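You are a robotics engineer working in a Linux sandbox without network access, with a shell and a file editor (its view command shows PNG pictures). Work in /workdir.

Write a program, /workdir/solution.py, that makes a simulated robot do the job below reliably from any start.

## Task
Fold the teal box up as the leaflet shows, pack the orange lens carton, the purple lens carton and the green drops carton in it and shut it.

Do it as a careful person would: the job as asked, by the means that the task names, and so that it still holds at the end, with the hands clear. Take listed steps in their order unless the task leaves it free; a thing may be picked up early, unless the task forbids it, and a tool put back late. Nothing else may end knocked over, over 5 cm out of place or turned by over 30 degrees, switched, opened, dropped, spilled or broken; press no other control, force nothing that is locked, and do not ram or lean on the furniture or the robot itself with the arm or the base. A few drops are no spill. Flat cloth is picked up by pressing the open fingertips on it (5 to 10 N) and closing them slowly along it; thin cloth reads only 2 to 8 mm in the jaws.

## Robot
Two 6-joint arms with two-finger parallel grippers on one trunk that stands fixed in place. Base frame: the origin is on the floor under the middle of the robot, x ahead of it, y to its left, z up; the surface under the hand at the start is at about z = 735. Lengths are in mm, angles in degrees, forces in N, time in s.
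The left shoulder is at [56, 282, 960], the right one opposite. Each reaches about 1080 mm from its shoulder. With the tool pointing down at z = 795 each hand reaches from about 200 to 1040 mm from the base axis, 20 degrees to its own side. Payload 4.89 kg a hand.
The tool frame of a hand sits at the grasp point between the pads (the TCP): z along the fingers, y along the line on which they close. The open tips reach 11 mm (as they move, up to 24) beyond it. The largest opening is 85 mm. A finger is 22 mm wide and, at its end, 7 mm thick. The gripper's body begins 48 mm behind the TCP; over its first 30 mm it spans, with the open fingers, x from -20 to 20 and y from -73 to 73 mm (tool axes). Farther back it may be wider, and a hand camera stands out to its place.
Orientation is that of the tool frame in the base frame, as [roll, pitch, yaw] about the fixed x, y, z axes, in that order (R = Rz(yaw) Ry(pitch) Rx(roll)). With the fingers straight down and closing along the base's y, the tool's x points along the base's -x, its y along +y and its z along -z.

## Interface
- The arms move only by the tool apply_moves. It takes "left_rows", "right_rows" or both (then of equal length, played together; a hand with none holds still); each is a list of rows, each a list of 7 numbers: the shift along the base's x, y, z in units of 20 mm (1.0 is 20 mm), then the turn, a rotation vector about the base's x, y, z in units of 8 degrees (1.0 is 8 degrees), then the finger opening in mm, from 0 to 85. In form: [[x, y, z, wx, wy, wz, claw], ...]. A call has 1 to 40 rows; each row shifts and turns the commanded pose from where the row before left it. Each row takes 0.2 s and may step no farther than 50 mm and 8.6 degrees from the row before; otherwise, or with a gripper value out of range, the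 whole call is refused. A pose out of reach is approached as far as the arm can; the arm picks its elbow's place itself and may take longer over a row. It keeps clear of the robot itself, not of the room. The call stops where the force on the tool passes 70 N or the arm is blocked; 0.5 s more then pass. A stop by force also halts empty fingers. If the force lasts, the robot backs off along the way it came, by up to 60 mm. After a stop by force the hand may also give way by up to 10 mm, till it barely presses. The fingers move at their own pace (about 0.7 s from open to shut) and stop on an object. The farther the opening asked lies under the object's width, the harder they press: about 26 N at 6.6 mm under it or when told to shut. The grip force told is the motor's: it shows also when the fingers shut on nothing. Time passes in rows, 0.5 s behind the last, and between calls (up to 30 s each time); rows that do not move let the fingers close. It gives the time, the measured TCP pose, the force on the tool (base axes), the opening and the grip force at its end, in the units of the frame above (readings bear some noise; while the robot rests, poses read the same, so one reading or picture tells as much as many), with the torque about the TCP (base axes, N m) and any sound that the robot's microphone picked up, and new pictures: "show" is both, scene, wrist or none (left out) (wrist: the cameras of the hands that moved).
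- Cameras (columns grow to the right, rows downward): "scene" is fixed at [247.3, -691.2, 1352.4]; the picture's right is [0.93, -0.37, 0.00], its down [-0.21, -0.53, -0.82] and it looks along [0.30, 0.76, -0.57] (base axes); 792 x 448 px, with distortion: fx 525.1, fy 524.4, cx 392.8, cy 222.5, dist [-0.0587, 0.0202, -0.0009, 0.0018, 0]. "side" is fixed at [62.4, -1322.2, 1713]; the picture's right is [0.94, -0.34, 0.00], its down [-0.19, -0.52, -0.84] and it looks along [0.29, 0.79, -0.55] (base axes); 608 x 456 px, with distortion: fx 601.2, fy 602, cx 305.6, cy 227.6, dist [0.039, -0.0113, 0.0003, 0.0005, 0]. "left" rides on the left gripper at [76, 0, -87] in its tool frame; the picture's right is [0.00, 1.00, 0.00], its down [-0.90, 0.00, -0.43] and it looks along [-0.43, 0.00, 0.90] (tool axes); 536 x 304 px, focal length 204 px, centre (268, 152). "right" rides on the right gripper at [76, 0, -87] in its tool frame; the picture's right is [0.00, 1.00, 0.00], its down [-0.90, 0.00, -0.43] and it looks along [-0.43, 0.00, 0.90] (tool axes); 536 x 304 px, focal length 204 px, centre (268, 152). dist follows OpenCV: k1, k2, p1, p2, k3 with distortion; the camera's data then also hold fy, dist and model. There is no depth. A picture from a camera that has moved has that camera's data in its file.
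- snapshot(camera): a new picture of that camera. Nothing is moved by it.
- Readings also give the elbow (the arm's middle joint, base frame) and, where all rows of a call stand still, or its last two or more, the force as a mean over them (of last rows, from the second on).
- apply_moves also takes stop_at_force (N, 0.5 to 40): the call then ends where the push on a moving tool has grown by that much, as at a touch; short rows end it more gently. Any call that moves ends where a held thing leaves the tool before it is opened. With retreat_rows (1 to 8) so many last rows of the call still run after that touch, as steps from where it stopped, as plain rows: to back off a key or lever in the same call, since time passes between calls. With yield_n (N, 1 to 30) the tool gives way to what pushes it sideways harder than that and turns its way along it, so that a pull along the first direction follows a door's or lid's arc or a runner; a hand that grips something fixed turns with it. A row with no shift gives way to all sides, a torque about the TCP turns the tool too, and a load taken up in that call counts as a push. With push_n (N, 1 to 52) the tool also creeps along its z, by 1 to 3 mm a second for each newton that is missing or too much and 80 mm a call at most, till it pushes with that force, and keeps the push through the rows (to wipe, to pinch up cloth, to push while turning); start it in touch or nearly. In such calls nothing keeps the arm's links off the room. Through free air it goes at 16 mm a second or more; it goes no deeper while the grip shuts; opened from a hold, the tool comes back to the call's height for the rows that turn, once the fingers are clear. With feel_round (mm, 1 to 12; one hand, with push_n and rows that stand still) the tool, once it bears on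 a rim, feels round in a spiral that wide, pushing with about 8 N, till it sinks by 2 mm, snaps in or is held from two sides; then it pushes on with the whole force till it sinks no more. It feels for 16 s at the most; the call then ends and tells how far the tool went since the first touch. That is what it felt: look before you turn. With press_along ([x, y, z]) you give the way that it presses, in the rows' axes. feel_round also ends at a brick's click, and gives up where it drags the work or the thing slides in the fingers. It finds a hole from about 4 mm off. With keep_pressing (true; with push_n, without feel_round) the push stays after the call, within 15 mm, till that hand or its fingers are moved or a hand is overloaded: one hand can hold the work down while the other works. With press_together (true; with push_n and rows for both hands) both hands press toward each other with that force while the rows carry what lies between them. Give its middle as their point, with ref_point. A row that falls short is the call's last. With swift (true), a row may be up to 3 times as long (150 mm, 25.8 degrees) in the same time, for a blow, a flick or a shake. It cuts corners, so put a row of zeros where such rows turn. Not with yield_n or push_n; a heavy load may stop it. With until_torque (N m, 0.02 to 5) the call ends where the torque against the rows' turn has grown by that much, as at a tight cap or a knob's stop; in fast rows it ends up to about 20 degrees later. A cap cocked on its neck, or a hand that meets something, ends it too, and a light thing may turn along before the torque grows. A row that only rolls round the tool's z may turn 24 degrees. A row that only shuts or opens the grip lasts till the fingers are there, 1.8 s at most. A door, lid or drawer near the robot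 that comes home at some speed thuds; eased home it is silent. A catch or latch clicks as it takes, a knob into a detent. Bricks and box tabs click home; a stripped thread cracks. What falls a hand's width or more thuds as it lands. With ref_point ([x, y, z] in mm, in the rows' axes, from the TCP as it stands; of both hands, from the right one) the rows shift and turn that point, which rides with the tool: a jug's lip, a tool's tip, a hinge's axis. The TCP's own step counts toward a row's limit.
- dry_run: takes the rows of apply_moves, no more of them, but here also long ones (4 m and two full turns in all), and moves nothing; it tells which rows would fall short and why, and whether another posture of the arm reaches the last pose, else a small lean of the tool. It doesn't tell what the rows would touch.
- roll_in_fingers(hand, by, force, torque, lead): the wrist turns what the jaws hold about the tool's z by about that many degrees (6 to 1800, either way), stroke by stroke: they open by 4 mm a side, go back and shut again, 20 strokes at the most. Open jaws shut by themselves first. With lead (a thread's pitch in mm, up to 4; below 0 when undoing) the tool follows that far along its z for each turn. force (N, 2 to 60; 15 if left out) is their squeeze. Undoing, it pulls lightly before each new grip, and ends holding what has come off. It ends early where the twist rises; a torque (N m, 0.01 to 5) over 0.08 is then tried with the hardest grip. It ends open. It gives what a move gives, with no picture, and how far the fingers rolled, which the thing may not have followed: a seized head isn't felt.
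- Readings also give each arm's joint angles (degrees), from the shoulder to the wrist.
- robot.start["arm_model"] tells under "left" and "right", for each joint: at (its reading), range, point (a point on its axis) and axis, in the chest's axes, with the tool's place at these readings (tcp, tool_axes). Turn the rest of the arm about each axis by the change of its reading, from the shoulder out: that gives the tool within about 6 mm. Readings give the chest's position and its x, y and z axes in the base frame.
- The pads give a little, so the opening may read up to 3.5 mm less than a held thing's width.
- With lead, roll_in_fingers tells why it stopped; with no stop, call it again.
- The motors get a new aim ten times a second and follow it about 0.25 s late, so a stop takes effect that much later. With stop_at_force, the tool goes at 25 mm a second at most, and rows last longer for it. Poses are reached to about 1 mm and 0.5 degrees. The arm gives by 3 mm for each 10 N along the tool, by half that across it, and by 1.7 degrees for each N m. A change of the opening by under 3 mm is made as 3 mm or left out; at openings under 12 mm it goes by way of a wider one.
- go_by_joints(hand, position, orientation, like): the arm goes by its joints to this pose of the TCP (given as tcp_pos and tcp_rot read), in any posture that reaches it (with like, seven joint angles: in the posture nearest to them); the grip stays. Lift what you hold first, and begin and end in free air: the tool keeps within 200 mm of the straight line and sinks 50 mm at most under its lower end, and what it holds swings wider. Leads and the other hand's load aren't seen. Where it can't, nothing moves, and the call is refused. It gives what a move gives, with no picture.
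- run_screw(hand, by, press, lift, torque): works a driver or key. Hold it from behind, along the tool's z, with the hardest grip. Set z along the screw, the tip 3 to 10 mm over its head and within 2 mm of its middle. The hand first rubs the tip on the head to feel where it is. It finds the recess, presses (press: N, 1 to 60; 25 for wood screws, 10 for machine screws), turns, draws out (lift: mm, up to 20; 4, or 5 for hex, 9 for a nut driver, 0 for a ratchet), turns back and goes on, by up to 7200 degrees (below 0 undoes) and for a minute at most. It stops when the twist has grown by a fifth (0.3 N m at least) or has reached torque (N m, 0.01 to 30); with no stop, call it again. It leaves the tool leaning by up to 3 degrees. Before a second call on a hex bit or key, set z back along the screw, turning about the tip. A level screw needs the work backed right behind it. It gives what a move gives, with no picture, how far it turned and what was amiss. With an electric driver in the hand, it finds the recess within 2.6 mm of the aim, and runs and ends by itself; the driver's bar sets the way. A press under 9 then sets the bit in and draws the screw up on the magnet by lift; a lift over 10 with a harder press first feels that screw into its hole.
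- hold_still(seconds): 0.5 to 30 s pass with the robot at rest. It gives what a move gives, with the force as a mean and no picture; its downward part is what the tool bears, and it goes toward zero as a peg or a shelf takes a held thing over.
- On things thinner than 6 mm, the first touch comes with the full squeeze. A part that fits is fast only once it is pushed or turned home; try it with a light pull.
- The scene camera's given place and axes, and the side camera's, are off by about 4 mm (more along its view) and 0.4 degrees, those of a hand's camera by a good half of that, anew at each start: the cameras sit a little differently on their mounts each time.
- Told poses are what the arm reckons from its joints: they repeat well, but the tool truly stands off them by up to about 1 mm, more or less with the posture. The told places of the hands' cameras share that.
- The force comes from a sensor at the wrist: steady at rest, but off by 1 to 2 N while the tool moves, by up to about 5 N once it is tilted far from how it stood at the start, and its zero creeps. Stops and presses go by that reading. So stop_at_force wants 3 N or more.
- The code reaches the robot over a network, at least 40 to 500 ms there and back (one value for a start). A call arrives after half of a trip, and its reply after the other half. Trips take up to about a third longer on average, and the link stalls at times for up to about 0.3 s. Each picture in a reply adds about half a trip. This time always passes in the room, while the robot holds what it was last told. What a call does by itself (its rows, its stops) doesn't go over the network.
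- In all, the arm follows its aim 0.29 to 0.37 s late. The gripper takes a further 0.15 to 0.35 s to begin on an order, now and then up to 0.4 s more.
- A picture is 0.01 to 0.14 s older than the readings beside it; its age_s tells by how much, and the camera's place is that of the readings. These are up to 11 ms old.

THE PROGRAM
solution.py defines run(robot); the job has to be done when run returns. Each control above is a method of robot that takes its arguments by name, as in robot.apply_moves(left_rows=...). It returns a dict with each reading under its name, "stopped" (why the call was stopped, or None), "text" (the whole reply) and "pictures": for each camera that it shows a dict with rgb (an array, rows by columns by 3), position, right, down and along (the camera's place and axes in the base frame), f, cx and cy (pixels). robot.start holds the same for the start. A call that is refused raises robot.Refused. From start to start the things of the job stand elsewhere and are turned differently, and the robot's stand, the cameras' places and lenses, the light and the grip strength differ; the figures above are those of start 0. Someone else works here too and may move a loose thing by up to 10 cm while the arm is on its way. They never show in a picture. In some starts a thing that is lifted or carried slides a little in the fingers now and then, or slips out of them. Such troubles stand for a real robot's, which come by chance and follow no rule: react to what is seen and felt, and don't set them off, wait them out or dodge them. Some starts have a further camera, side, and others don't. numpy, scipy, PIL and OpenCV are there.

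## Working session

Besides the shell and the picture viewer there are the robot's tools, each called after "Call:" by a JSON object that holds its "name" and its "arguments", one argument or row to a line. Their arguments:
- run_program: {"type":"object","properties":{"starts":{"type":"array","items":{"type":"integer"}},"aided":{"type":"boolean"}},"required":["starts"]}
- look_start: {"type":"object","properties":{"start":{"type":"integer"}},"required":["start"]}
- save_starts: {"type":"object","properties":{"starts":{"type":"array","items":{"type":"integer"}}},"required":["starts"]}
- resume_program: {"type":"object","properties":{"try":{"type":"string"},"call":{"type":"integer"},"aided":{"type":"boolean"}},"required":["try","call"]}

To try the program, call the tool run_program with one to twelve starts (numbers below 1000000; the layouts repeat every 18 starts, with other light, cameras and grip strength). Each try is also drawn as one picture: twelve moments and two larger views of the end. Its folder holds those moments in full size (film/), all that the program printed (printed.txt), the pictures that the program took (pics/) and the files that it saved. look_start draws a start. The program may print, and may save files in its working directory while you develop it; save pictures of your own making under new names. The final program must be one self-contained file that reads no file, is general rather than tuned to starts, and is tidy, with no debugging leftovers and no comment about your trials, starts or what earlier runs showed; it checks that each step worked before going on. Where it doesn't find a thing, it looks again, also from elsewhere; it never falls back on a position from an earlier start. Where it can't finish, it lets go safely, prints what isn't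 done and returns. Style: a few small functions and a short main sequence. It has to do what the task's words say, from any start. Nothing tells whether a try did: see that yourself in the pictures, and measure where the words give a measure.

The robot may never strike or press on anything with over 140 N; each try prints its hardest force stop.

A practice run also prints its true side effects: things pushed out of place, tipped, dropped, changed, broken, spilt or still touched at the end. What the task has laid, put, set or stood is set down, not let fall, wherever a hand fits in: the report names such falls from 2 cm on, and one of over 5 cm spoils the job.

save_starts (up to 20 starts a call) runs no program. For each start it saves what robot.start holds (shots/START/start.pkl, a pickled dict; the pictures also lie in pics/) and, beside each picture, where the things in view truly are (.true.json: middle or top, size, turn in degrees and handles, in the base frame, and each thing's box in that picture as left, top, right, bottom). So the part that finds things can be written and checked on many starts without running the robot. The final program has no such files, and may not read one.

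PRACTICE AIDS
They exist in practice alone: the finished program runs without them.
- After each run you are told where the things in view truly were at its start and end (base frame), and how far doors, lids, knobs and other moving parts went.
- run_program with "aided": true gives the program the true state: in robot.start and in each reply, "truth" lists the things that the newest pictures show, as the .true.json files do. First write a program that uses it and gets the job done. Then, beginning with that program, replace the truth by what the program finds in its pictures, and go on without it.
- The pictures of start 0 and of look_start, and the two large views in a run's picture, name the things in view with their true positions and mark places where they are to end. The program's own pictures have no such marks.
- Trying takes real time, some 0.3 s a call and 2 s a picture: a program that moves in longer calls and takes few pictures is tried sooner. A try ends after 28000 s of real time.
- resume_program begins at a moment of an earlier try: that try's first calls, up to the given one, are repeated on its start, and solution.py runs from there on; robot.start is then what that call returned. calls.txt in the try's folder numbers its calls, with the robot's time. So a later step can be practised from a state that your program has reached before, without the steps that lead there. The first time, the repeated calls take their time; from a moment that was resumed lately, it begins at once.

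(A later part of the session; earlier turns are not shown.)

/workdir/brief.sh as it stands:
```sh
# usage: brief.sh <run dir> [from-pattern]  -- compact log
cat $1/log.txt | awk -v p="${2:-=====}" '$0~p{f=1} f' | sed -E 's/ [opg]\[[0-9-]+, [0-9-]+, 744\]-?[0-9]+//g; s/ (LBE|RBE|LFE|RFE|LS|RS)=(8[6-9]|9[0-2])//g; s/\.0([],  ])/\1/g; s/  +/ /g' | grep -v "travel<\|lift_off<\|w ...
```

```bash
cd /workdir; cat harness.py; ls runs | tail -8; bash brief.sh runs/044_start15 'shut' 230 | head -60
```

```text
# ================================================================ DEV HARNESS
import pickle, sys, time, traceback
np.set_printoptions(suppress=True, precision=1, linewidth=200)
WATCH = ()
_LOG = open('log.txt', 'w')
def log(*a): _LOG.write(' '.join(map(str, a)) + '\n'); _LOG.flush()
_NAMES = {'right side': ('side', 1), 'left side': ('side', -1), 'front wall': 'front', 'wall top': 'top', 'inner wall': 'inner',
          'back wall': 'back', 'lid': 'lid', 'lid flap': 'flap', 'right lid wing': ('wing', 1), 'left lid wing': ('wing', -1)}
_PIV = {'right side': (76.5, 0), 'left side': (-76.5, 0), 'back wall': (0, 81), 'front wall': (0, -82)}
class _Spy:
    def __init__(s, robot, n=0):
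        s._r = robot; s.start = robot.start; s.Refused = robot.Refused; s.n = n; s.rig = None; s.T = {}; s.pics = []
    def _who(s):
        f = sys._getframe(2); out = []
        while f and f.f_code.co_name not in ('attempt', 'run'):
            if f.f_code.co_name not in ('move', '<listcomp>', 'spy', 'wait'): out.append(f'{f.f_code.co_name}:{f.f_lineno}')
            f = f.f_back
        return '<'.join([o.split(':')[0] for o in out[:1] if len(out) > 1 and o.split(':')[0] in ('travel', 'touch', 'grip', 'press', 'lift_off', 'look')] + [o for o in out if o.split(':')[0] not in ('travel', 'touch', 'grip', 'press', 'lift_off', 'look')][:1])
    def _hand(s, r, h):
        box = s.rig.box if s.rig.box is not None else BASE
        R = Rotation.from_euler('xyz', r[h + '_tcp_rot'], degrees=True).as_matrix(); B = turn(Z, box[2])
        p = np.array(r[h + '_tcp_pos']) + R[:, 2] * finger_length(r[h + '_opening'])
        return f"{h[0]}{(p - [*box[:2], TABLE]) @ B} F{np.array(r[h + '_wrist_force']) @ B} g{r[h + '_opening']:.1f}{'/%.0f' % r[h + '_grasp_force'] if r[h + '_grasp_force'] > 3 else ''} e{np.linalg.norm(np.array(r[h + '_tcp_pos']) - s.rig.hands[h].aim.place):.1f}"
    def truth(s, r):
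        T = {t['name'].replace('teal box ', ''): t for t in r.get('truth', [])}; s.T = T
        if not T: return ''
        ab = lambda n: ''.join(w[0] for w in n.split()).upper() if n != 'lid' else 'LID'
        b = T.get('teal box')
        return (f"{b['centre']} {b['yaw']} " if b else '') + ' '.join(f"{ab(n)}={t['now']:.0f}" for n, t in sorted(T.items()) if 'now' in t and abs(t['now']) > 1.5) + ' ' + ' '.join(f"{n[0]}{[round(x) for x in t['centre']]}{t['yaw']:.0f}" for n, t in T.items() if 'carton' in n and 'goal' not in n)
    def apply_moves(s, **k):
        who = s._who(); watch = who.split('<')[0].split(':')[0] in WATCH or (who.split('<')[0] in ('touch', 'press') and who.split('<')[-1].split(':')[0] in WATCH)
        if watch: k['show'] = 'both'
        r = s._r.apply_moves(**k); s.n += 1
        extra = [l[:150] for l in r['text'].split('\n') if l and not l.startswith(('left_', 'right_', 'chest', 't:', 'left joints', 'right joints', 'stops so far', 'stopped')) and 'picture' not in l]
        why = r['stopped'] or ''
        why = 'TOUCH' if 'as was asked' in why else 'LEFT' if 'held thing left' in why else why[:200]
        log(s.n, f"t{r['t']:.0f}", who, ' | '.join(s._hand(r, h) for h in ('left', 'right') if h + '_rows' in k), why, *extra)
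        if watch: log('          >', s.truth(r))
        return r
    def hold_still(s, **k):
        r = s._r.hold_still(**k); s.n += 1; log(s.n, 'wait', ' | '.join(s._hand(r, h) for h in ('left', 'right'))); return r
    def snapshot(s, **k):
        r = s._r.snapshot(**k); s.n += 1; log(s.n, 'SNAP', k['camera'], s.truth(r)); return r
def _spy(name, show):
    f = globals()[name]
    def spy(*a, **k):
        t = time.process_time(); out = f(*a, **k); log('     ', name, show(out, a, k), f'{time.process_time() - t:.1f}s'); return out
    globals()[name] = spy
_spy('fit_box', lambda o, a, k: f"{o[0]} q{o[3]:.2f} " + ' '.join(f'{n}={o[1][n]:.1f}' for n in (a[3] if len(a) > 3 else ())) + (f' mount {o[2]}' if k.get('calibrate') else ''))
_spy('choose_workplace', lambda o, a, k: o)
_spy('choose_parking', lambda o, a, k: o)
_fc = find_carton
def find_carton(view, carton, *a, **k):
    o = _fc(view, carton, *a, **k)
    if view.place[2] < TABLE + 400: log('      carton', carton.name[0], o[0], f'{o[1]:.2f}')
    return o
_KEEP = ('box', 'workplace', 'room', 'near', 'angles')
def _save(rig, number):
    S = {k: getattr(rig, k) for k in _KEEP}
    S.update(cartons={c.name: p for c, p in rig.cartons.items()}, roles=rig.front and (rig.front.name, rig.back.name), number=number,
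             hands={n: (h.mount, h.pressing, tuple(h.aim)) for n, h in rig.hands.items()})
    pickle.dump(S, open(f'state{rig.robot.n}.pkl', 'wb'))
def _load(rig, path):
    S = pickle.load(open(path, 'rb'))
    for k in _KEEP: setattr(rig, k, S[k])
    rig.cartons = {c: S['cartons'][c.name] for c in CARTONS if c.name in S['cartons']}
    if S['roles']: rig.front, rig.back = (rig.hands[n] for n in S['roles'])
    for n, (m, p, a) in S['hands'].items(): rig.hands[n].mount, rig.hands[n].pressing, rig.hands[n].aim = m, p, Pose(*a)
    return S['number']
def run(robot):
    spy = _Spy(robot, int(RESUME.split('state')[-1][:-4]) if RESUME else 0); rig = spy.rig = Rig(spy)
    globals()['print'] = lambda *a: (log('###', *a), sys.stdout.write(' '.join(map(str, a))[:160] + '\n'))
    first = _load(rig, RESUME) if RESUME else 0
    try:
        for number, step in enumerate(STEPS):
            if first <= number < UNTIL:
                _save(rig, number); log('=====', number, step[0], 'state', spy.n)
                if not attempt(rig, *step): print('Not done:', step[0]); return
        _save(rig, min(UNTIL, len(STEPS))); log('===== end', spy.n)
        if UNTIL >= len(STEPS): spy.snapshot(camera='scene'); print('done')
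    except Exception:
        log(traceback.format_exc()); print('EXCEPTION', traceback.format_exc()[-150:])
040_start2
041_start2
042_start2
043_start2
044_start1
044_start15
044_start17
044_start7
===== 14 shut the lid state 331
333 SNAP right [510, -19, 736] -4 BW=39 FW=90 IW=98 LLW=94 WT=81 o[549, -42, 747]-95 p[489, -37, 747]-95 g[513, 33, 747]175
 fit_box [507.9 -18.8 -4.2] q0.76 1.7s
338 t928 shut:965 l[ 0.5 84.6 183.3] F[ 0.8 1.3 -1.5] g0.0/26 e0.6 
339 t932 shut:966 l[ 0.9 13. 92.9] F[1.2 0.2 0.7] g0.0/26 e1 
340 t935 shut:967 l[ 0.9 50.8 73.4] F[1.4 0.1 0.6] g85.2 e0.9 
342 t938 shut:969 r[ -0.2 -125.1 94.9] F[ 0.3 -0.5 -1. ] g0.0/31 e0.2 
343 t940 shut:970 l[ 0.9 47.4 64.7] F[0.8 0.2 0.8] g85.2 e0.9 
344 t944 shut:971 r[ 0.3 -65.2 80.2] F[ 0.5 -3.5 -1.2] g0.0/31 e1.1 
345 t946 shut:973 l[ 1.4 47. 51.7] F[1.4 1.4 2. ] g85.2 e1.6 | r[ -0. -71.6 64.2] F[ 0.8 -0.4 -0.6] g0.0/32 e0.6 
346 t948 shut:974 r[ -0. -111.2 78.9] F[ 0.9 -0. -0.6] g0.0/30 e0.8 
347 t951 shut:975 l[ 1.5 46.6 35.6] F[ 0.3 -0.5 1.6] g85.2 e1.5 
348 t953 shut:976 l[ 0.8 47.1 134.7] F[ 0.7 0.6 -1.3] g85.2 e1.3 
351 SNAP left [510, -19, 736] -4 BW=88 IW=98 LLW=94 LID=92 LF=87 RLW=90 WT=81 o[550, -43, 747]-96 p[490, -38, 747]-95 g[514, 32, 747]175
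 fit_box [509.8 -15.5 -4.1] q0.87 lid=87.6 2.0s
### Could not shut the lid: the lid did not stay shut
356 t975 survey:566 l[-108.7 533.6 355. ] F[ 0.2 0.1 -0.5] g85.2 e0.4 | r[ -33. -513.3 355.2] F[-0.2 0.3 0. ] g85.2 e0.7 
357 t978 survey:568 l[-91. 262.5 340.8] F[ 0. 0.8 -0.2] g85.2 e0.8 | r[ -54.6 -240.2 341.1] F[ 0.5 -0.9 0.9] g85.2 e0.9 
358 SNAP left [510, -19, 736] -4 BW=88 FW=90 IW=98 LLW=94 LID=92 LF=87 WT=81 o[550, -43, 747]-96 p[490, -38, 747]-95 g[514, 32, 747]175
359 SNAP right [510, -19, 736] -4 BW=88 FW=90 IW=98 LLW=94 LID=92 LF=87 WT=81 o[550, -43, 747]-96 p[490, -38, 747]-95 g[514, 32, 747]175
360 t981 survey:568 l[146.6 279.8 353. ] F[ 0.4 0.2 -0.1] g85.2 e1 | r[ 183.7 -222.8 353.1] F[0.5 0.4 0.7] g85.2 e1.4 
361 SNAP left [510, -19, 736] -4 BW=88 FW=90 IW=98 LID=92 LF=87 RLW=90 WT=81 o[550, -43, 747]-96 p[490, -38, 747]-95 g[514, 32, 747]175
362 SNAP right [510, -19, 736] -4 BW=88 FW=90 IW=98 LID=92 LF=87 RLW=90 WT=81 o[550, -43, 747]-96 p[490, -38, 747]-95 g[514, 32, 747]175
 fit_box [507.7 -16.4 -4.6] q0.51 4.5s
364 SNAP right [510, -19, 736] -4 FW=90 IW=98 LLW=94 LID=92 LF=87 RLW=90 WT=81 o[550, -43, 747]-96 p[490, -38, 747]-95 g[514, 32, 747]175
 fit_box [507.8 -18.5 -4.5] q0.59 2.2s
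369 t1010 shut:965 l[ -0.4 84.4 183.6] F[ 1. 0.5 -0.9] g0.0/35 e0.6 
370 t1014 shut:966 l[ 0.1 12.8 93.4] F[ 0.5 0. -0.1] g0.0/35 e0.8 
371 t1018 shut:967 l[ 0.3 50.6 73.6] F[1. 0.4 0.1] g84.9 e0.4 
373 t1021 shut:969 r[ -0.1 -125.1 95.4] F[ 0.5 -0.3 -0.3] g0.0/26 e0.5 
374 t1023 shut:970 l[ 0.4 46.8 64.7] F[ 1.1 0.6 -0.5] g84.9 e0.6 
375 t1027 shut:971 r[ -0.2 -64.3 80.4] F[ 0.9 -0.9 -0.4] g0.0/26 e0.9 
376 t1029 shut:973 l[ 0.6 46.8 50.3] F[0.8 0.2 0.1] g84.9 e0.8 | r[ 0.2 -71.7 64.5] F[ 0.8 0.1 -0.3] g0.0/27 e0.8 
377 t1031 shut:974 r[ -0.2 -111.6 79.1] F[ 0.3 -0.1 -0.4] g0.0/26 e0.5 
378 t1034 shut:975 l[ 0.7 46.8 36.1] F[1. 0.2 1. ] g85.2 e0.8 
379 t1035 shut:976 l[ 0.1 46.9 135.3] F[ 0.3 0.7 -1.1] g84.9 e0.4 
382 SNAP left [511, -19, 736] -4 BW=88 IW=98 LLW=93 LID=93 LF=87 RLW=90 WT=81 o[550, -43, 747]-96 p[490, -38, 747]-95 g[514, 32, 747]175
 fit_box [510. -15.5 -4.2] q0.85 lid=87.6 1.7s
### Could not shut the lid: the lid did not stay shut
387 t1058 survey:566 l[-109.3 533.4 354.7] F[ 0.5 0.1 -0.4] g84.9 e0.8 | r[ -32.4 -513.1 354.6] F[-0.4 -0.2 0.2] g84.9 e0.6 
388 t1060 survey:568 l[-92.2 260.9 340.7] F[1. 0.7 0.4] g84.9 e1.1 | r[ -54.2 -240.8 340.6] F[-0. -1. 0.8] g84.9 e0.6 
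389 SNAP left [511, -19, 736] -4 BW=88 FW=90 IW=98 LLW=93 LID=93 LF=87 WT=81 o[550, -43, 747]-96 p[490, -38, 747]-95 g[514, 32, 747]175
390 SNAP right [511, -19, 736] -4 BW=88 FW=90 IW=98 LLW=93 LID=93 LF=87 WT=81 o[550, -43, 747]-96 p[490, -38, 747]-95 g[514, 32, 747]175
391 t1063 survey:568 l[146. 278.7 352.7] F[ 0.5 0.1 -0.3] g84.9 e0.2 | r[ 183.3 -224.3 351.8] F[-0.4 0.1 1. ] g84.9 e1 
392 SNAP left [511, -19, 736] -4 BW=88 FW=90 IW=98 LID=93 LF=87 RLW=90 WT=81 o[550, -43, 747]-96 p[490, -38, 747]-95 g[514, 32, 747]175
393 SNAP right [511, -19, 736] -4 BW=88 FW=90 IW=98 LID=93 LF=87 RLW=90 WT=81 o[550, -43, 747]-96 p[490, -38, 747]-95 g[514, 32, 747]175
 fit_box [508.4 -16.3 -4.4] q0.49 5.8s
 fit_box [508.3 -16.3 -4.4] q0.48 7.7s
 fit_box [505.7 -23.7 85.7] q0.36 7.0s
 fit_box [505.7 -23.8 85.5] q0.37 7.5s
395 SNAP right [511, -19, 736] -4 FW=90 IW=98 LLW=93 LID=93 LF=87 RLW=90 WT=81 o[550, -43, 747]-96 p[490, -38, 747]-95 g[514, 32, 747]175
 fit_box [508.4 -18.9 -4.4] q0.59 2.7s
400 t1116 shut:965 l[ -0.2 84.5 183.4] F[ 1.5 1. -0.4] g0.0/35 e0.4 
401 t1120 shut:966 l[-0.3 12.6 93.6] F[0.7 0.8 0.2] g0.0/35 e1 
402 t1124 shut:967 l[-0.1 51.3 74.1] F[ 1.2 0.2 -0.4] g85.2 e0.9 
404 t1127 shut:969 r[ 0.4 -124.9 95.2] F[ 0.4 -0.1 -1.1] g0.0/34 e0.4 
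405 t1129 shut:970 l[-0. 46.8 65. ] F[1. 0.5 0. ] g85.2 e0.6 
406 t1133 shut:971 r[ 0.2 -64. 79.9] F[ 0.3 -1. 0.3] g0.0/34 e0.4 
407 t1135 shut:973 l[-0. 47. 50.5] F[ 0.8 0.6 -0.1] g85.2 e0.5 | r[ -0.1 -72.1 64.2] F[ 0.9 -0. -0.2] g0.0/34 e0.4 
408 t1137 shut:974 r[ -0.2 -111.8 79.1] F[ 0. -0.4 -0.8] g0.0/34 e0.3 
```

View /workdir/start0/pics/000_scene.png

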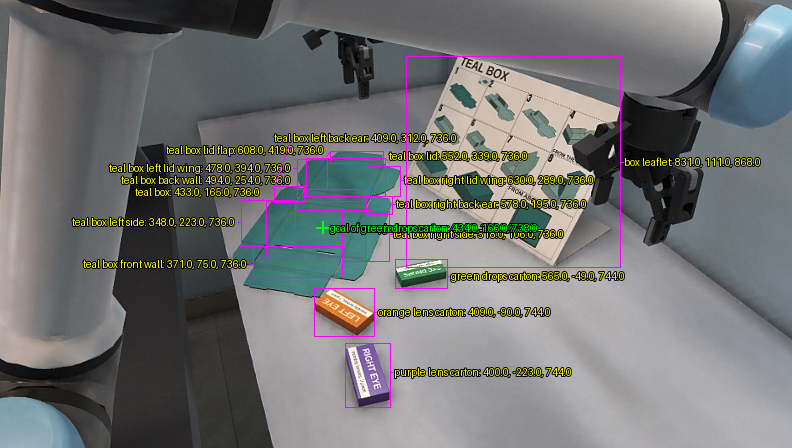

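```bash
cd /workdir; bash brief.sh runs/044_start17 '===== 14' 200 | head -14;  bash brief.sh runs/044_start1 '===== 14' 200 | head -14; grep -h "SNAP left" runs/044_start17/log.txt | tail -8 | cut -c1-150; ls runs/044_start17 runs/044_start17/pics | head -30
```

```text
===== 14 shut the lid state 351
353 SNAP left [702, 66, 736] 180 BW=37 FW=90 IW=101 LLW=94 WT=78 o[657, 89, 747]89 p[719, 83, 747]90 g[700, 16, 747]0
 fit_box [ 701.6 67.5 -180. ] q0.76 2.0s
358 t1007 shut:965 r[ 0. 84.1 183.8] F[ 0.7 3.7 -0.2] g0.0/30 e0.7 
359 t1011 shut:966 r[-0.1 12.8 93.8] F[1.3 1.6 1.7] g0.0/31 e1.1 
360 t1015 shut:967 r[ 0.5 51.6 75.5] F[1.4 1.5 3.3] g85.9 e2 
362 t1018 shut:969 l[ 0.1 -124.9 95.2] F[-2.7 -0.1 2.2] g0.0/29 e0.2 
363 t1020 shut:970 r[-0.5 49. 68.7] F[1.1 4.4 9. ] g85.7 e4.4 
364 t1024 shut:971 l[ 0.4 -65.5 79.7] F[-1.9 -2.8 3.2] g0.0/28 e1.3 
365 t1026 shut:973 l[ 0.4 -72.5 64.5] F[-4. -2.7 2.6] g0.0/28 e0.9 | r[-1.5 50.2 58.9] F[ 2.7 9.2 17.8] g83.3 e9.5 
366 t1028 shut:974 l[ -0.1 -112. 78.7] F[-2.5 0.4 2.3] g0.0/29 e0.2 
367 t1030 shut:975 r[-0.4 46.9 40.8] F[3.3 0.9 9.9] g85.7 e4.9 
368 t1032 shut:976 r[ 0.4 47.4 136.1] F[ 1. 1.4 -0.1] g85.2 e1 
371 SNAP right [701, 74, 736] -180 BW=87 IW=101 LLW=94 LID=88 LF=91 RLW=90 WT=78 o[656, 98, 747]89 p[718, 93, 747]90 g[700, 23, 747]0
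===== 14 shut the lid state 411
413 SNAP right [508, -30, 736] 3 BW=39 FW=90 IW=97 RLW=90 WT=82 o[552, -48, 747]92 p[492, -51, 747]93 g[504, 21, 747]-178
 fit_box [508.5 -31.7 2.5] q0.77 1.5s
418 t1184 shut:965 l[ -0.3 84.1 183.6] F[ 1.6 0.3 -3.2] g0.0/18 e0.7 
419 t1188 shut:966 l[ 0.1 12.7 93.4] F[ 1.4 0. -0.3] g0.0/19 e0.8 
420 t1192 shut:967 l[ 0.6 50.4 75.8] F[0.6 0.3 2.4] g86 e2.2 
422 t1196 shut:969 r[ 0. -124.5 94.6] F[ 0.2 -0.7 0.5] g0.0/17 e0.6 
423 t1197 shut:970 l[ 0.9 48.7 68.1] F[1.5 3.6 8.3] g85.2 e4 
424 t1202 shut:971 r[ 0.1 -64.6 79.8] F[ 0.5 -3.7 2. ] g0.0/16 e0.4 
425 t1204 shut:973 l[ 1.6 49.5 58.2] F[-0.3 9. 17.2] g82.8 e8.8 | r[ -0.1 -72. 63.6] F[ 0. -3.6 0.8] g0.0/17 e0.2 
426 t1206 shut:974 r[ -0. -112.4 78.8] F[-0.1 -0.3 0.8] g0.0/17 e0.5 
427 t1209 shut:975 l[-0.4 46.4 36.1] F[ 1.3 -0.1 -0.9] g85.2 e0.7 
428 t1210 shut:976 l[ -0.4 46.4 136.1] F[ 1. -0.5 -2.4] g85.2 e0.7 
431 SNAP left [508, -48, 736] 2 BW=90 IW=98 LLW=96 LID=90 LF=90 RLW=90 WT=81 o[552, -69, 747]91 p[492, -71, 747]92 g[505, 3, 747]-178
412 SNAP left [702.0, 74.0, 736.0] -180.0 FW=90 IW=101 LFE=90 LLW=94 LS=91 LID=88 LF=91 RFE=90 RLW=90 RS=89 WT=78 o[657, 98, 747]89 p[719, 93, 747]90 
415 SNAP left [702.0, 74.0, 736.0] -180.0 FW=90 IW=101 LFE=90 LLW=94 LS=91 LID=88 LF=91 RFE=90 RLW=90 RS=89 WT=78 o[657, 98, 747]89 p[719, 93, 747]90 
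440 SNAP left [703.0, 74.0, 736.0] -180.0 FW=90 IW=101 LID=88 LF=91 RFE=90 RLW=90 RS=89 WT=78 o[657, 98, 747]89 p[719, 93, 747]90 g[701, 23, 747]0
443 SNAP left [703.0, 74.0, 736.0] -180.0 FW=90 IW=101 LFE=90 LLW=94 LS=91 LID=88 LF=91 RFE=90 RLW=90 RS=89 WT=78 o[657, 98, 747]89 p[719, 93, 747]90 
446 SNAP left [703.0, 74.0, 736.0] -180.0 FW=90 IW=101 LFE=90 LLW=94 LS=91 LID=88 LF=91 RFE=90 RLW=90 RS=89 WT=78 o[657, 98, 747]89 p[719, 93, 747]90 
471 SNAP left [703.0, 76.0, 736.0] -180.0 FW=90 IW=101 LID=88 LF=91 RFE=90 RLW=90 RS=89 WT=78 o[658, 100, 747]89 p[720, 94, 747]90 g[702, 24, 747]0
474 SNAP left [703.0, 76.0, 736.0] -180.0 FW=90 IW=101 LFE=90 LLW=94 LS=90 LID=88 LF=91 RFE=90 RLW=90 RS=89 WT=78 o[658, 100, 747]89 p[720, 94, 747]90
477 SNAP left [703.0, 76.0, 736.0] -180.0 FW=90 IW=101 LFE=90 LLW=94 LS=90 LID=88 LF=91 RFE=90 RLW=90 RS=89 WT=78 o[658, 100, 747]89 p[720, 94, 747]90
runs/044_start17:
calls.txt
film
film.png
log.txt
pics
printed.txt
solution.py
state0.pkl
state113.pkl
state131.pkl
state152.pkl
state166.pkl
state183.pkl
state203.pkl
state241.pkl
state259.pkl
state277.pkl
state295.pkl
state313.pkl
state333.pkl
state351.pkl
state96.pkl

runs/044_start17/pics:
000_left.json
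000_left.png
000_right.json
000_right.png
000_scene.json
```

```bash
cd /workdir; bash brief.sh runs/044_start7 '=====' 250 | head -50
```

```text
===== 0 make room for the box state 0
1 t1 survey:566 l[591.5 350.7 354.9] F[-0.4 0.1 -0.9] g85.1 e0.5 | r[ 547. -123.8 354.5] F[-0.1 0.2 -0.7] g85.1 e0.4 
2 t4 survey:568 l[438.3 252.3 341.1] F[0.6 0. 0.6] g85.1 e0.5 | r[ 438.1 -251.8 340.4] F[ 0.5 -0.2 -0.8] g85.1 e0.5 
3 SNAP left [463, 311, 736] -36 
4 SNAP right [463, 311, 736] -36 
5 t6 survey:568 l[675.8 252.4 352.4] F[-0.5 -0.2 -0.3] g85.1 e0.5 | r[ 676.3 -252.2 352.8] F[-0.2 -0.2 -0.9] g85.1 e0.4 
6 SNAP left [463, 311, 736] -36 
7 SNAP right [463, 311, 736] -36 
 fit_box [539.3 425.9 148.2] q0.30 4.1s
 fit_box [462.4 311.5 -35.3] q0.95 3.0s
 fit_box [539.3 425.9 148.2] q0.30 4.4s
 choose_workplace [460. -30. 0.] 0.6s
 choose_parking [ 735. -130. 90.] 0.0s
10 SNAP right [463, 311, 736] -36 
 carton g [ 532.6 -162.4 229.5] 0.86
11 t37 pick:659 r[ 331.1 -346.5 35. ] F[ 0.1 -0.2 -0.2] g54.4 e0.2 
12 t39 touch<pick:660 r[ 331.4 -346.5 6. ] F[-0.1 0.2 -0.2] g54.1 e0.5 
13 t41 grip<pick:661 r[ 331.4 -346.5 3.3] F[ 0.2 0.5 -0.3] g35.8/9 e0.5 
15 SNAP right [463, 311, 736] -36 g[735, -133, 776]-90
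 carton g [ 733.7 -129.5 270.5] 0.87
16 t45 carry:676 r[ 477.4 -204. 34.7] F[-0.1 -0.2 -0.7] g35.8/9 e0.9 
17 t47 touch<carry:677 r[ 477.6 -203.7 3.3] F[ 0.1 -0.2 -0.4] g35.8/9 e0.3 
18 t49 grip<carry:678 r[ 477.6 -203.7 4. ] F[ 0.1 -0.1 -0.5] g41.3 e0.3 
19 t51 carry:679 r[ 478. -203.5 73.8] F[-0.2 0.5 -1.1] g41.3 e0.4 
 choose_parking [ 395. -390. 90.] 0.0s
22 SNAP right [463, 311, 736] -36 
 carton o [ 364.1 -136.4 170.6] 0.89
23 t60 pick:659 r[ 178.3 -422. 35.4] F[ 0.4 0.1 -0.7] g62.4 e0.5 
24 t62 touch<pick:660 r[ 178.5 -422. 6.5] F[ 0.3 0.3 -0.3] g62.4 e0.6 
25 t64 grip<pick:661 r[ 178.5 -422. 2.8] F[ 0.5 0.3 -0.3] g43.5/9 e0.6 
27 SNAP right [463, 311, 736] -36 o[395, -392, 778]-90
 carton o [ 393.3 -385.2 269.9] 0.87
28 t71 carry:676 r[ 352.5 -615. 35.2] F[-0.5 0.7 -0.8] g43.5/8 e0.6 
29 t73 touch<carry:677 r[ 353.1 -615.5 2.8] F[ 0.4 0.6 -0.3] g43.5/8 e0.7 
30 t75 grip<carry:678 r[ 353.1 -615.5 3.9] F[ 0.2 0.5 -0.3] g49.3 e0.6 
31 t76 carry:679 r[ 352.8 -615.3 74. ] F[ 0.2 0.2 -0.8] g49.3 e0.5 
 choose_parking [ 515. -390. 90.] 0.0s
34 SNAP right [463, 311, 736] -36 
 carton p [382.2 -43.8 341.4] 0.89
35 t85 pick:659 r[ 140.2 -336.7 35.3] F[-0. 0.2 -0.1] g62.1 e0.6 
36 t87 touch<pick:660 r[ 140.3 -336.3 6.2] F[ 0. 0.3 -0.4] g62.1 e0.7 
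37 t89 grip<pick:661 r[ 140.2 -336.4 2.6] F[-0.2 0.5 -0.3] g43.5/9 e0.6 
39 SNAP right [463, 311, 736] -36 p[515, -392, 778]90
 carton p [ 513.4 -389. 90. ] 0.88
40 t96 carry:676 r[ 449. -542.7 35. ] F[ 0.2 0.4 -0.4] g43.5/9 e0.8 
41 t98 touch<carry:677 r[ 449.2 -542.7 3.1] F[0.3 0.1 0.1] g43.5/9 e0.9 
42 t100 grip<carry:678 r[ 449.2 -542.7 4.1] F[0.5 0.1 0. ] g49.3 e0.9 
43 t101 carry:679 r[ 448.8 -542.8 74. ] F[-0.1 0.5 -0.6] g49.3 e0.7 
44 t103 survey:566 l[-141.6 161.5 354.7] F[-0.1 0.4 -0.5] g85.1 e0.4 | r[ 448.8 -543.1 343.3] F[-0.1 0.1 -0.7] g49.3 e1 
45 t107 survey:568 l[ 14.5 -61.9 340.4] F[-0.4 0.4 0. ] g85.1 e1 | r[ 305.2 -473.7 339.4] F[ 0.6 -0.1 -0.5] g85.1 e1.5 
```

```bash
cd /workdir; bash brief.sh runs/044_start7 '=====' 220 | sed -n 51,95p; ls runs/044_start17/pics | sed -n '1,200p' | grep png | tr '\n' ' '
```

```text
46 SNAP left [463, 311, 736] -36 
47 SNAP right [463, 311, 736] -36 
48 t110 survey:568 l[209.1 75.6 352.5] F[-0.1 -0.2 -0.3] g85.1 e0.9 | r[ 500.3 -336.5 351.3] F[ 0.2 -0.1 -0.5] g85.1 e1.4 
49 SNAP left [463, 311, 736] -36 
50 SNAP right [463, 311, 736] -36 
 fit_box [462.7 311.3 -35.3] q0.96 1.7s
57 t146 drag:639 l[ 53. -27.8 3.5] F[-2.3 6.8 9.2] g0.0/24 e3.7 | r[ 167.3 -245.9 3.9] F[0.1 2.1 5.1] g0.0/25 e3.5 
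58 t149 drag:639 l[ 70.4 -102.3 3.5] F[0.1 6.1 8.8] g0.0/24 e3.6 | r[ 212.5 -303.5 3.9] F[-0.1 3.8 6.8] g0.0/25 e3.3 
61 t154 survey:566 l[ -0.7 215.5 342.8] F[ 1.5 1.2 -1.1] g0.0/24 e0.7 | r[ -0.1 -30.3 343.3] F[ 2.1 -0.5 -2. ] g0.0/25 e0.7 
62 t156 survey:568 l[-22. 281.8 341.2] F[ 0.2 -0.1 0.4] g85.1 e0.5 | r[ -22. -222.1 341.2] F[ 0.6 0. -0.3] g85.1 e0.4 
63 SNAP left [432, 48, 737] -17 
64 SNAP right [432, 48, 737] -17 
65 t159 survey:568 l[216.2 281.2 352.8] F[-0.5 -0.3 0. ] g85.1 e0.8 | r[ 216.4 -221.8 352.2] F[ 0.1 -0.1 -0.5] g85.1 e0.6 
66 SNAP left [432, 48, 737] -17 
67 SNAP right [432, 48, 737] -17 
 fit_box [441.8 5.4 -2.2] q0.09 5.2s
 fit_box [469.5 179.9 166.2] q0.33 5.9s
 fit_box [469.5 180. 166.2] q0.33 4.6s
 fit_box [469.5 180. 166.2] q0.33 3.2s
68 t185 survey:568 l[ 78.3 449.5 341.1] F[0.5 0. 0. ] g85.1 e0.7 | r[ 77.7 -389.5 340.8] F[ 0.6 -0.4 -0.7] g85.1 e0.6 
69 SNAP left [432, 48, 737] -17 
70 SNAP right [432, 48, 737] -17 
 fit_box [441.4 4.9 -2.3] q0.10 6.7s
 fit_box [469.7 179.5 166.2] q0.31 4.7s
 fit_box [469.7 179.5 166.2] q0.31 6.9s
 fit_box [469.7 179.5 166.2] q0.31 6.4s
71 t218 survey:568 l[297.9 197. 341.4] F[ 0. -0.1 0.3] g85.1 e1.2 | r[ 297.2 -137.7 341. ] F[ 1. 0.3 -0.6] g85.1 e0.8 
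72 SNAP left [432, 48, 737] -17 
73 SNAP right [432, 48, 737] -17 
 fit_box [440.2 4.5 -2.6] q0.09 10.7s
 fit_box [459.1 142.2 166.4] q0.28 8.3s
 fit_box [469.8 178.8 166.2] q0.34 10.1s
 fit_box [469.7 178.8 166.2] q0.33 9.7s
### Could not make room for the box: the box and the cartons were not all found
76 t258 survey:566 l[-20.1 554.8 354.9] F[0.3 0.1 0. ] g85.1 e0.6 | r[ -20.2 -495. 354.7] F[ 0.7 0.3 -1.1] g85.1 e0.2 
77 t261 survey:568 l[-22.6 282.9 340.2] F[0.3 0.7 0.1] g85.1 e1.2 | r[ -22. -222.6 341.1] F[ 0.5 -0.3 -0.5] g85.1 e0.7 
78 SNAP left [432, 48, 737] -17 
79 SNAP right [432, 48, 737] -17 
80 t264 survey:568 l[216.1 283.3 352.6] F[-0.4 -0.3 -0.3] g85.1 e1.2 | r[ 216.5 -222.7 352.9] F[ 0.8 0.2 -0.2] g85.1 e0.9 
81 SNAP left [432, 48, 737] -17 
82 SNAP right [432, 48, 737] -17 
 fit_box [441.6 5.1 -2.2] q0.10 5.8s
 fit_box [469.4 179.9 166.2] q0.33 5.6s
 fit_box [469.4 179.9 166.2] q0.33 4.9s
 fit_box [469.4 179.9 166.2] q0.33 5.5s
000_left.png 000_right.png 000_scene.png 000_side.png 003_left.png 004_right.png 007_left.png 008_right.png 012_left.png 019_left.png 028_left.png 035_left.png 044_right.png 051_right.png 060_left.png 061_right.png 063_left.png 064_right.png 080_left.png 081_right.png 084_left.png 085_right.png 100_left.png 101_right.png 103_left.png 105_right.png 109_right.png 111_right.png 114_right.png 118_left.png 120_left.png 122_left.png 129_left.png 142_left.png 150_left.png 163_left.png 170_left.png 194_left.png 202_left.png 221_left.png 227_right.png 250_right.png 261_left.png 262_right.png 264_left.png 265_right.png 272_right.png 284_right.png 291_right.png 303_right.png 310_right.png 322_right.png 329_right.png 341_left.png 344_left.png 348_left.png 353_left.png 360_left.png 363_left.png 366_left.png 372_left.png 381_left.png 384_left.png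 387_right.png 393_right.png 400_left.png 402_left.png 421_right.png 428_left.png 429_right.png 431_left.png 432_right.png 435_left.png 454_right.png 461_left.png 462_right.png 464_left.png 465_right.png 468_left.png 486_right.png 494_left.png 495_right.png 497_left.png 498_right.png 500_left.png 519_right.png 526_left.png 527_right.png 529_left.png 530_right.png 532_left.png 551_right.png 
```

View /workdir/runs/044_start17/film.png

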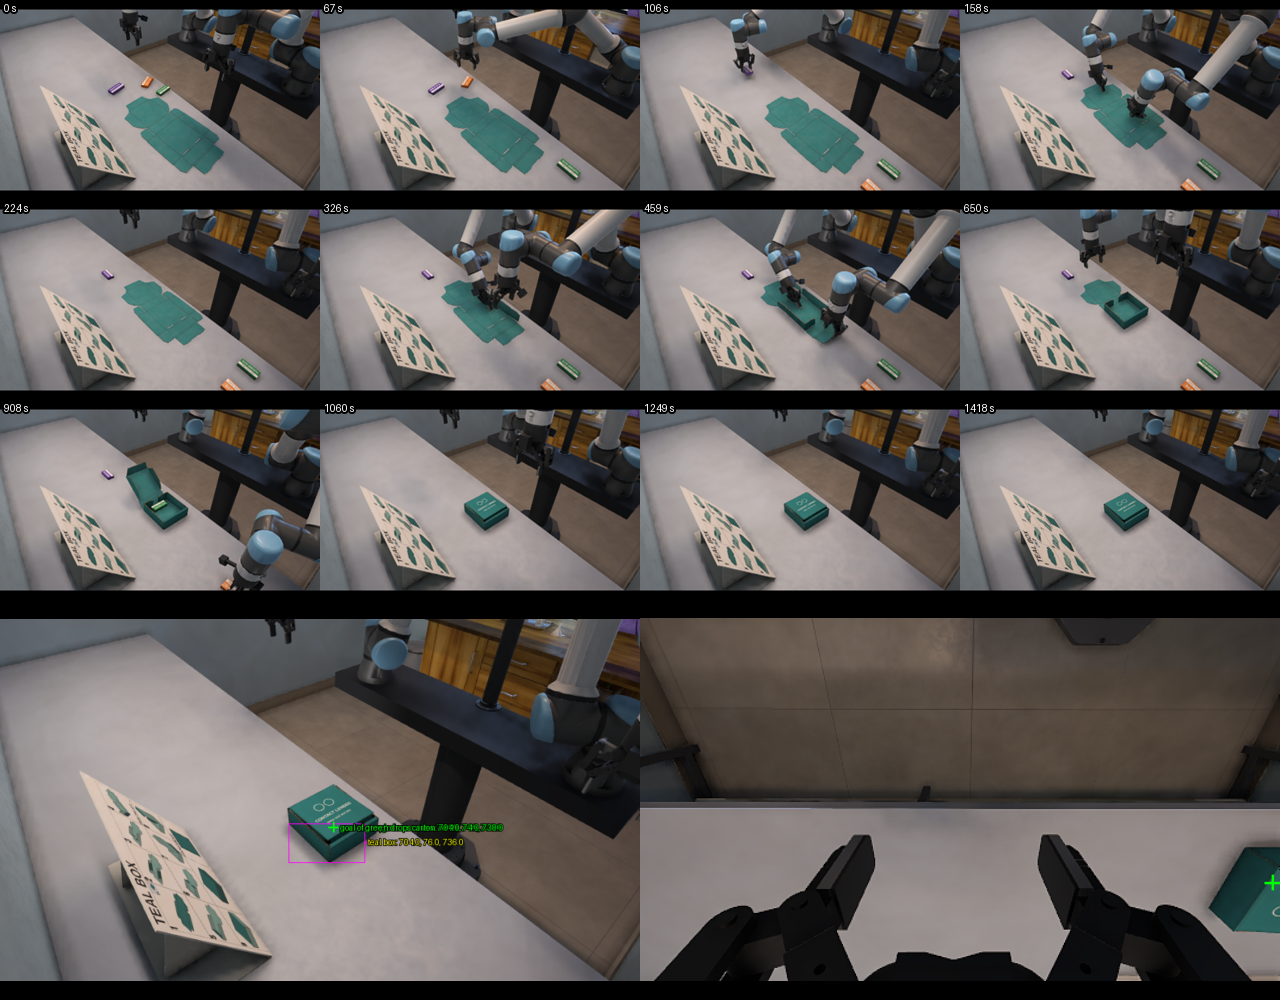

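```bash
cd /workdir; ls runs/044_start7/pics | grep png | head -24 | tr '\n' ' '; grep -n "^5[1-9] \|^60 " runs/044_start7/log.txt | cut -c1-200; cat runs/044_start7/printed.txt | tail -30 | cut -c1-300; cat mont.py
```

```text
000_left.png 000_right.png 000_scene.png 000_side.png 003_left.png 004_right.png 007_left.png 008_right.png 012_right.png 019_right.png 028_right.png 034_right.png 044_right.png 051_right.png 060_left.png 061_right.png 063_left.png 064_right.png 082_left.png 083_right.png 085_left.png 086_right.png 089_left.png 090_right.png 66:51 t118 travel<rest:491 r[ 464.6 -695.2  258.4] F[ 0.4  0.4 -0.7] g85.1 e1.8 
67:52 t121 travel<rest:491 l[-141.3  162.2  259.7] F[ 0.3 -0.1 -0.1] g85.1 e1.1 
68:53 t127 travel<feel:618 r[ -1.5 -30.1  69.4] F[ 1.5  0.6 -1.4] g0.0/25 e1.6 
69:54 t131 touch<feel:619 r[  1.  -29.6   4.6] F[ 2.   0.7 -0.1] g0.0/25 e8.1 TOUCH
70:55 t134 travel<feel:618 l[  0.4 214.8  70.2] F[ 0.   1.7 -0.4] g0.0/24 e0.5 
71:56 t137 touch<feel:619 l[  0.  215.5   4.4] F[0.5 2.7 0.5] g0.0/25 e7.8 TOUCH
72:57 t146 drag:639 l[ 53.  -27.8   3.5] F[-2.3  6.8  9.2] g0.0/24 e3.7 | r[ 167.3 -245.9    3.9] F[0.1 2.1 5.1] g0.0/25 e3.5 
73:58 t149 drag:639 l[  70.4 -102.3    3.5] F[0.1 6.1 8.8] g0.0/24 e3.6 | r[ 212.5 -303.5    3.9] F[-0.1  3.8  6.8] g0.0/25 e3.3 
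74:59 t150 lift_off<survey:565 l[ -0.1 215.9  29.9] F[ 1.1  1.7 -1.4] g0.0/24 e1.0 
75:60 t152 lift_off<survey:565 r[  0.2 -30.3  30.8] F[ 1.7 -0.3 -2.1] g0.0/25 e0.9 
Could not make room for the box: the box and the cartons were not all found
Could not make room for the box: the box and the cartons were not all found
Could not make room for the box: the box and the cartons were not all found
Could not make room for the box: the box and the cartons were not all found
Could not make room for the box: the box and the cartons were not all found
Not done: make room for the box
import sys
from PIL import Image, ImageDraw
def mont(files,out,cols=3,scale=1.0,labels=None,crop=None):
    ims=[Image.open(f).convert('RGB') for f in files]
    if crop: ims=[i.crop(crop) for i in ims]
    ims=[i.resize((int(i.width*scale),int(i.height*scale)),Image.LANCZOS) for i in ims]
    w=max(i.width for i in ims);h=max(i.height for i in ims)
    rows=(len(ims)+cols-1)//cols
    M=Image.new('RGB',(w*cols,h*rows))
    for k,i in enumerate(ims):
        M.paste(i,((k%cols)*w,(k//cols)*h))
        ImageDraw.Draw(M).text(((k%cols)*w+3,(k//cols)*h+3),labels[k] if labels else files[k][-28:],fill=(255,255,0))
    M.save(out)
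if __name__=='__main__':
    mont(sys.argv[4:],sys.argv[1],int(sys.argv[2]),float(sys.argv[3]))
```

View /workdir/runs/044_start7/film.png

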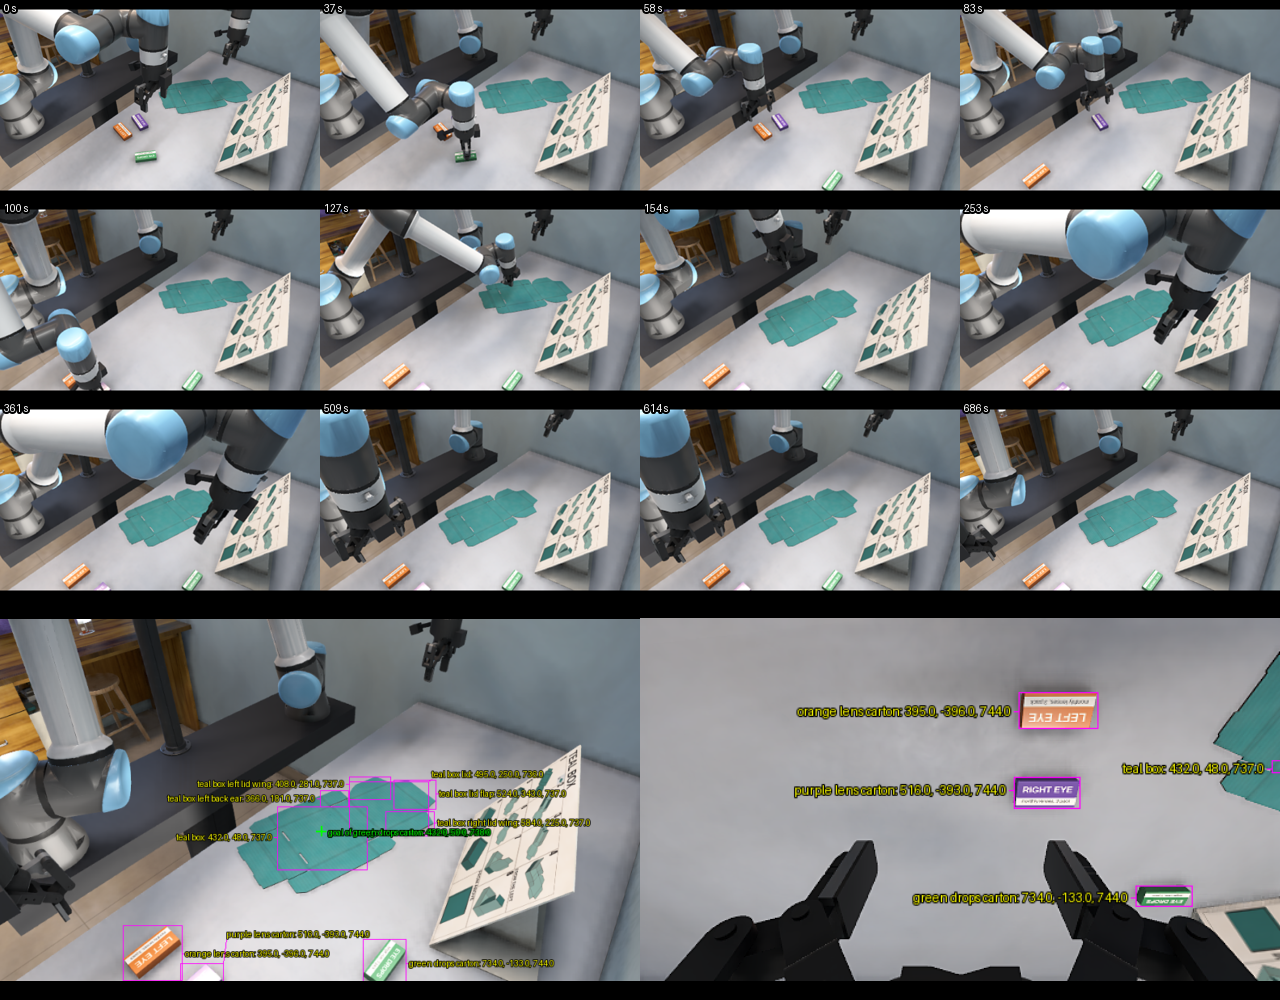

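```bash
cd /workdir; for d in runs/0[34]*; do [ -f $d/log.txt ] || continue; if grep -q " drag:" $d/log.txt; then echo "## $d"; awk '/SNAP/{ if(w){print "   after:", $4,$5,$6,$7; w=0}; last=$4" "$5" "$6" "$7} /choose_workplace/{print "  ",$0} / drag:/{ if(!w) print "   before:", last; print "  ",substr($0,1,200); w=1}' $d/log.txt; fi; done | tail -90
```

```text
## runs/036_start17
         choose_workplace [690.  70. 180.] 0.5s
   before: [743.0, 220.0, 736.0] -174.0
   59 t158 drag:634 l[ 61.9 111.7   3.6] F[-2.3 -4.9 12.1] g0.0/30 e3.1 | r[ 86.5 355.6   3.6] F[-2.8 -3.4 13.5] g0.0/20 e2.8 
   after: [708.0, 98.0, 737.0] -179.0
   before: [708.0, 98.0, 737.0] -179.0
   77 t202 drag:634 l[15.1 -5.3  3.5] F[-3.7 -3.9 10.7] g0.0/31 e2.6 | r[ 20.6 240.7   3.4] F[-3.5 -2.7 12.8] g0.0/30 e1.8 
   after: [696.0, 76.0, 737.0] -180.0
## runs/036_start2
         choose_workplace [460. -30.   0.] 0.4s
   before: [452.0, 145.0, 736.0] 1.0
   59 t137 drag:634 l[  4.2 159.8   4. ] F[ 0.7 -0.8  3.2] g0.0 e117.0 | r[  4.3 -84.9   4.3] F[-0.7  0.9  0.9] g0.0/29 e117.6 stopped in row 8 (left hand): the force on the tool passed its limit at 70 N
   after: [459.0, 104.0, 736.0] 0.0
         choose_workplace [460. -30.   0.] 0.4s
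   before: [459.0, 104.0, 736.0] 0.0
   83 t195 drag:634 l[  3.3 138.5   4.1] F[-0.4 -2.8  4.9] g0.0 e55.2 | r[   1.5 -105.4    4.3] F[-0.3  1.8  1.5] g0.0/28 e55.6 stopped in row 10 (left hand): the force on the tool passed its limit at 70
   after: [466.0, 43.0, 736.0] 0.0
         choose_workplace [460. -30.   0.] 0.4s
   before: [466.0, 43.0, 736.0] 0.0
   107 t254 drag:634 l[ -1.3 165.    4.5] F[ 0.6 -0.4  1. ] g0.0 e20.2 | r[ -2.6 -81.4   4. ] F[-0.8  1.9  2.1] g0.0/26 e18.9 stopped in row 7 (left hand): the force on the tool passed its limit at 70 N 
   after: [467.0, 2.0, 736.0] 0.0
         choose_workplace [460. -30.   0.] 0.5s
   before: [467.0, 2.0, 736.0] 0.0
   131 t309 drag:634 l[ -3.8 187.6   3.2] F[ 0.9  5.9 12.6] g0.0/24 e2.8 | r[ -3.7 -58.5   3.4] F[-0.6  6.1 11.4] g0.0/28 e2.1 
   after: [465.0, -20.0, 736.0] 0.0
## runs/044_start1
         choose_workplace [490. -30.   0.] 0.2s
   before: [454.0, 60.0, 736.0] 33.0
   57 t157 drag:639 l[ 58.2 148.2   3.8] F[-0.7  0.8  5.3] g0.0 e77.3 | r[-19.3 -84.7   4. ] F[-0.7 -1.2  1.7] g0.0/18 e42.6 stopped in row 17 (left hand): the force on the tool passed its limit at 70 N 
   after: [482.0, 20.0, 736.0] 23.0
         choose_workplace [490. -30.   0.] 0.3s
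   before: [482.0, 20.0, 736.0] 23.0
   86 t232 drag:639 l[ 71.4 146.8   3.2] F[-3.3  6.6 12.2] g0.0/18 e3.4 | r[-22.5 -80.    3.1] F[1.3 1.  9.6] g0.0/13 e3.1 
   after: [502.0, -20.0, 736.0] 10.0
   before: [502.0, -20.0, 736.0] 10.0
   102 t279 drag:639 l[ 21.  207.6   3.6] F[-3.8  3.9  8.6] g0.0/19 e3.8 | r[-17.5 -34.9   3.3] F[ 4.  -0.5  8.5] g0.0/19 e4.1 
   after: [498.0, -26.0, 737.0] 5.0
   before: [498.0, -26.0, 737.0] 5.0
   118 t325 drag:639 l[  8.  213.9   3.2] F[-5.8  1.4 11.1] g0.0/19 e3.9 | r[-10.9 -32.2   3.3] F[3.9 0.1 7.4] g0.0/19 e4.0 
   after: [496.0, -27.0, 736.0] 3.0
## runs/044_start15
         choose_workplace [490. -30.   0.] 0.3s
   before: [647.0, 108.0, 736.0] -15.0
   57 t161 drag:639 l[-169.9   33.5    3.5] F[2.2 3.5 7.5] g0.0/34 e4.1 | r[-102.8 -203.6    3.8] F[1.9 2.5 8.7] g0.0/34 e3.5 
   after: [524.0, 6.0, 737.0] -7.0
   before: [524.0, 6.0, 737.0] -7.0
   73 t205 drag:639 l[-48.7 173.3   3.5] F[3.2 2.9 8.2] g0.0/34 e4.0 | r[-18.7 -72.    3.8] F[1.3 1.8 6.8] g0.0/24 e3.5 
   after: [502.0, -23.0, 737.0] -4.0
## runs/044_start17
         choose_workplace [690.  70. 180.] 0.4s
   before: [743.0, 220.0, 736.0] -174.0
   57 t158 drag:639 l[ 64.5 111.7   3.6] F[-1.4 -4.6 10.8] g0.0/29 e3.9 | r[ 87.6 356.6   3.7] F[-1.9 -1.3  7.3] g0.0/30 e3.6 
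   after: [708.0, 99.0, 737.0] -178.0
   before: [708.0, 99.0, 737.0] -178.0
   73 t201 drag:639 l[16.8 -4.9  3.8] F[-2.2 -3.9  8.5] g0.0/30 e3.9 | r[ 25.8 240.8   3.7] F[-2.4 -0.9  7.5] g0.0/30 e3.5 
   after: [696.0, 77.0, 737.0] -179.0
## runs/044_start7
         choose_workplace [460. -30.   0.] 0.6s
   before: [463.0, 311.0, 736.0] -36.0
   57 t146 drag:639 l[ 53.  -27.8   3.5] F[-2.3  6.8  9.2] g0.0/24 e3.7 | r[ 167.3 -245.9    3.9] F[0.1 2.1 5.1] g0.0/25 e3.5 
   58 t149 drag:639 l[  70.4 -102.3    3.5] F[0.1 6.1 8.8] g0.0/24 e3.6 | r[ 212.5 -303.5    3.9] F[-0.1  3.8  6.8] g0.0/25 e3.3 
   after: [432.0, 48.0, 737.0] -17.0
```

```bash
cd /workdir; bash brief.sh runs/044_start17 '===== 14' 170 | sed -n 24,42p; python3 mont.py /tmp/m.png 2 1.2 runs/044_start17/pics/{421_right,454_right}.png runs/044_start17/film/$(ls runs/044_start17/film | tail -3 | head -1) >/dev/null; ls runs/044_start17/film
```

```text
 fit_box [ 702.5 66. -178.9] q0.48 9.4s
 fit_box [702.4 65.9 181.2] q0.48 7.9s
 fit_box [ 702.5 66. -178.9] q0.48 9.0s
 fit_box [ 702.4 66. -178.9] q0.48 9.6s
384 SNAP left [701, 74, 736] -180 FW=90 IW=101 LLW=94 LID=88 LF=91 RLW=90 WT=78 o[656, 98, 747]89 p[718, 93, 747]90 g[700, 23, 747]0
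 fit_box [701.7 74.2 180. ] q0.72 2.5s
389 t1115 shut:965 r[ -1.2 85.3 182.9] F[ 0.8 3.6 -0.1] g0.0/23 e1.5 
390 t1119 shut:966 r[-0.9 13.6 92.6] F[1.2 1.4 0.5] g0.0/22 e1.4 
391 t1123 shut:967 r[-1.3 51.1 73.4] F[1. 1. 0.2] g85.2 e1.3 
393 t1126 shut:969 l[ 0. -125. 95.2] F[-2.2 0.3 1.8] g0.0/30 e0.2 
394 t1128 shut:970 r[-0.5 47.7 64.1] F[1. 1.3 0.4] g85.2 e0.8 
395 t1132 shut:971 l[ 0.3 -64.6 80.3] F[-2.5 -0.1 2.1] g0.0/31 e0.8 
396 t1135 shut:973 l[ -0.4 -72.1 63.7] F[-2. 0.2 2.5] g0.0/30 e0.6 | r[-0.5 47.7 50.9] F[1.3 1.4 0.4] g85.2 e0.8 
397 t1137 shut:974 l[ 0.1 -112.6 78.9] F[-1.9 0.1 2.6] g0.0/30 e0.7 
398 t1139 shut:975 r[-1. 47.2 41.1] F[ 4.2 2.4 11.3] g85.7 e5.3 
399 t1141 shut:976 r[ -0.7 47.3 135.6] F[ 0.9 1.2 -0.5] g85.2 e1 
402 SNAP right [702, 74, 736] -180 BW=87 IW=101 LLW=94 LID=88 LF=91 RLW=90 WT=78 o[657, 98, 747]89 p[719, 93, 747]90 g[701, 23, 747]0
 fit_box [702.5 71.5 180.6] q0.86 lid=86.7 2.2s
### Could not shut the lid: the lid did not stay shut
00_0s.png
01_67s.png
02_106s.png
03_158s.png
04_224s.png
05_326s.png
06_459s.png
07_650s.png
08_908s.png
09_1060s.png
10_1249s.png
11_1418s.png
```

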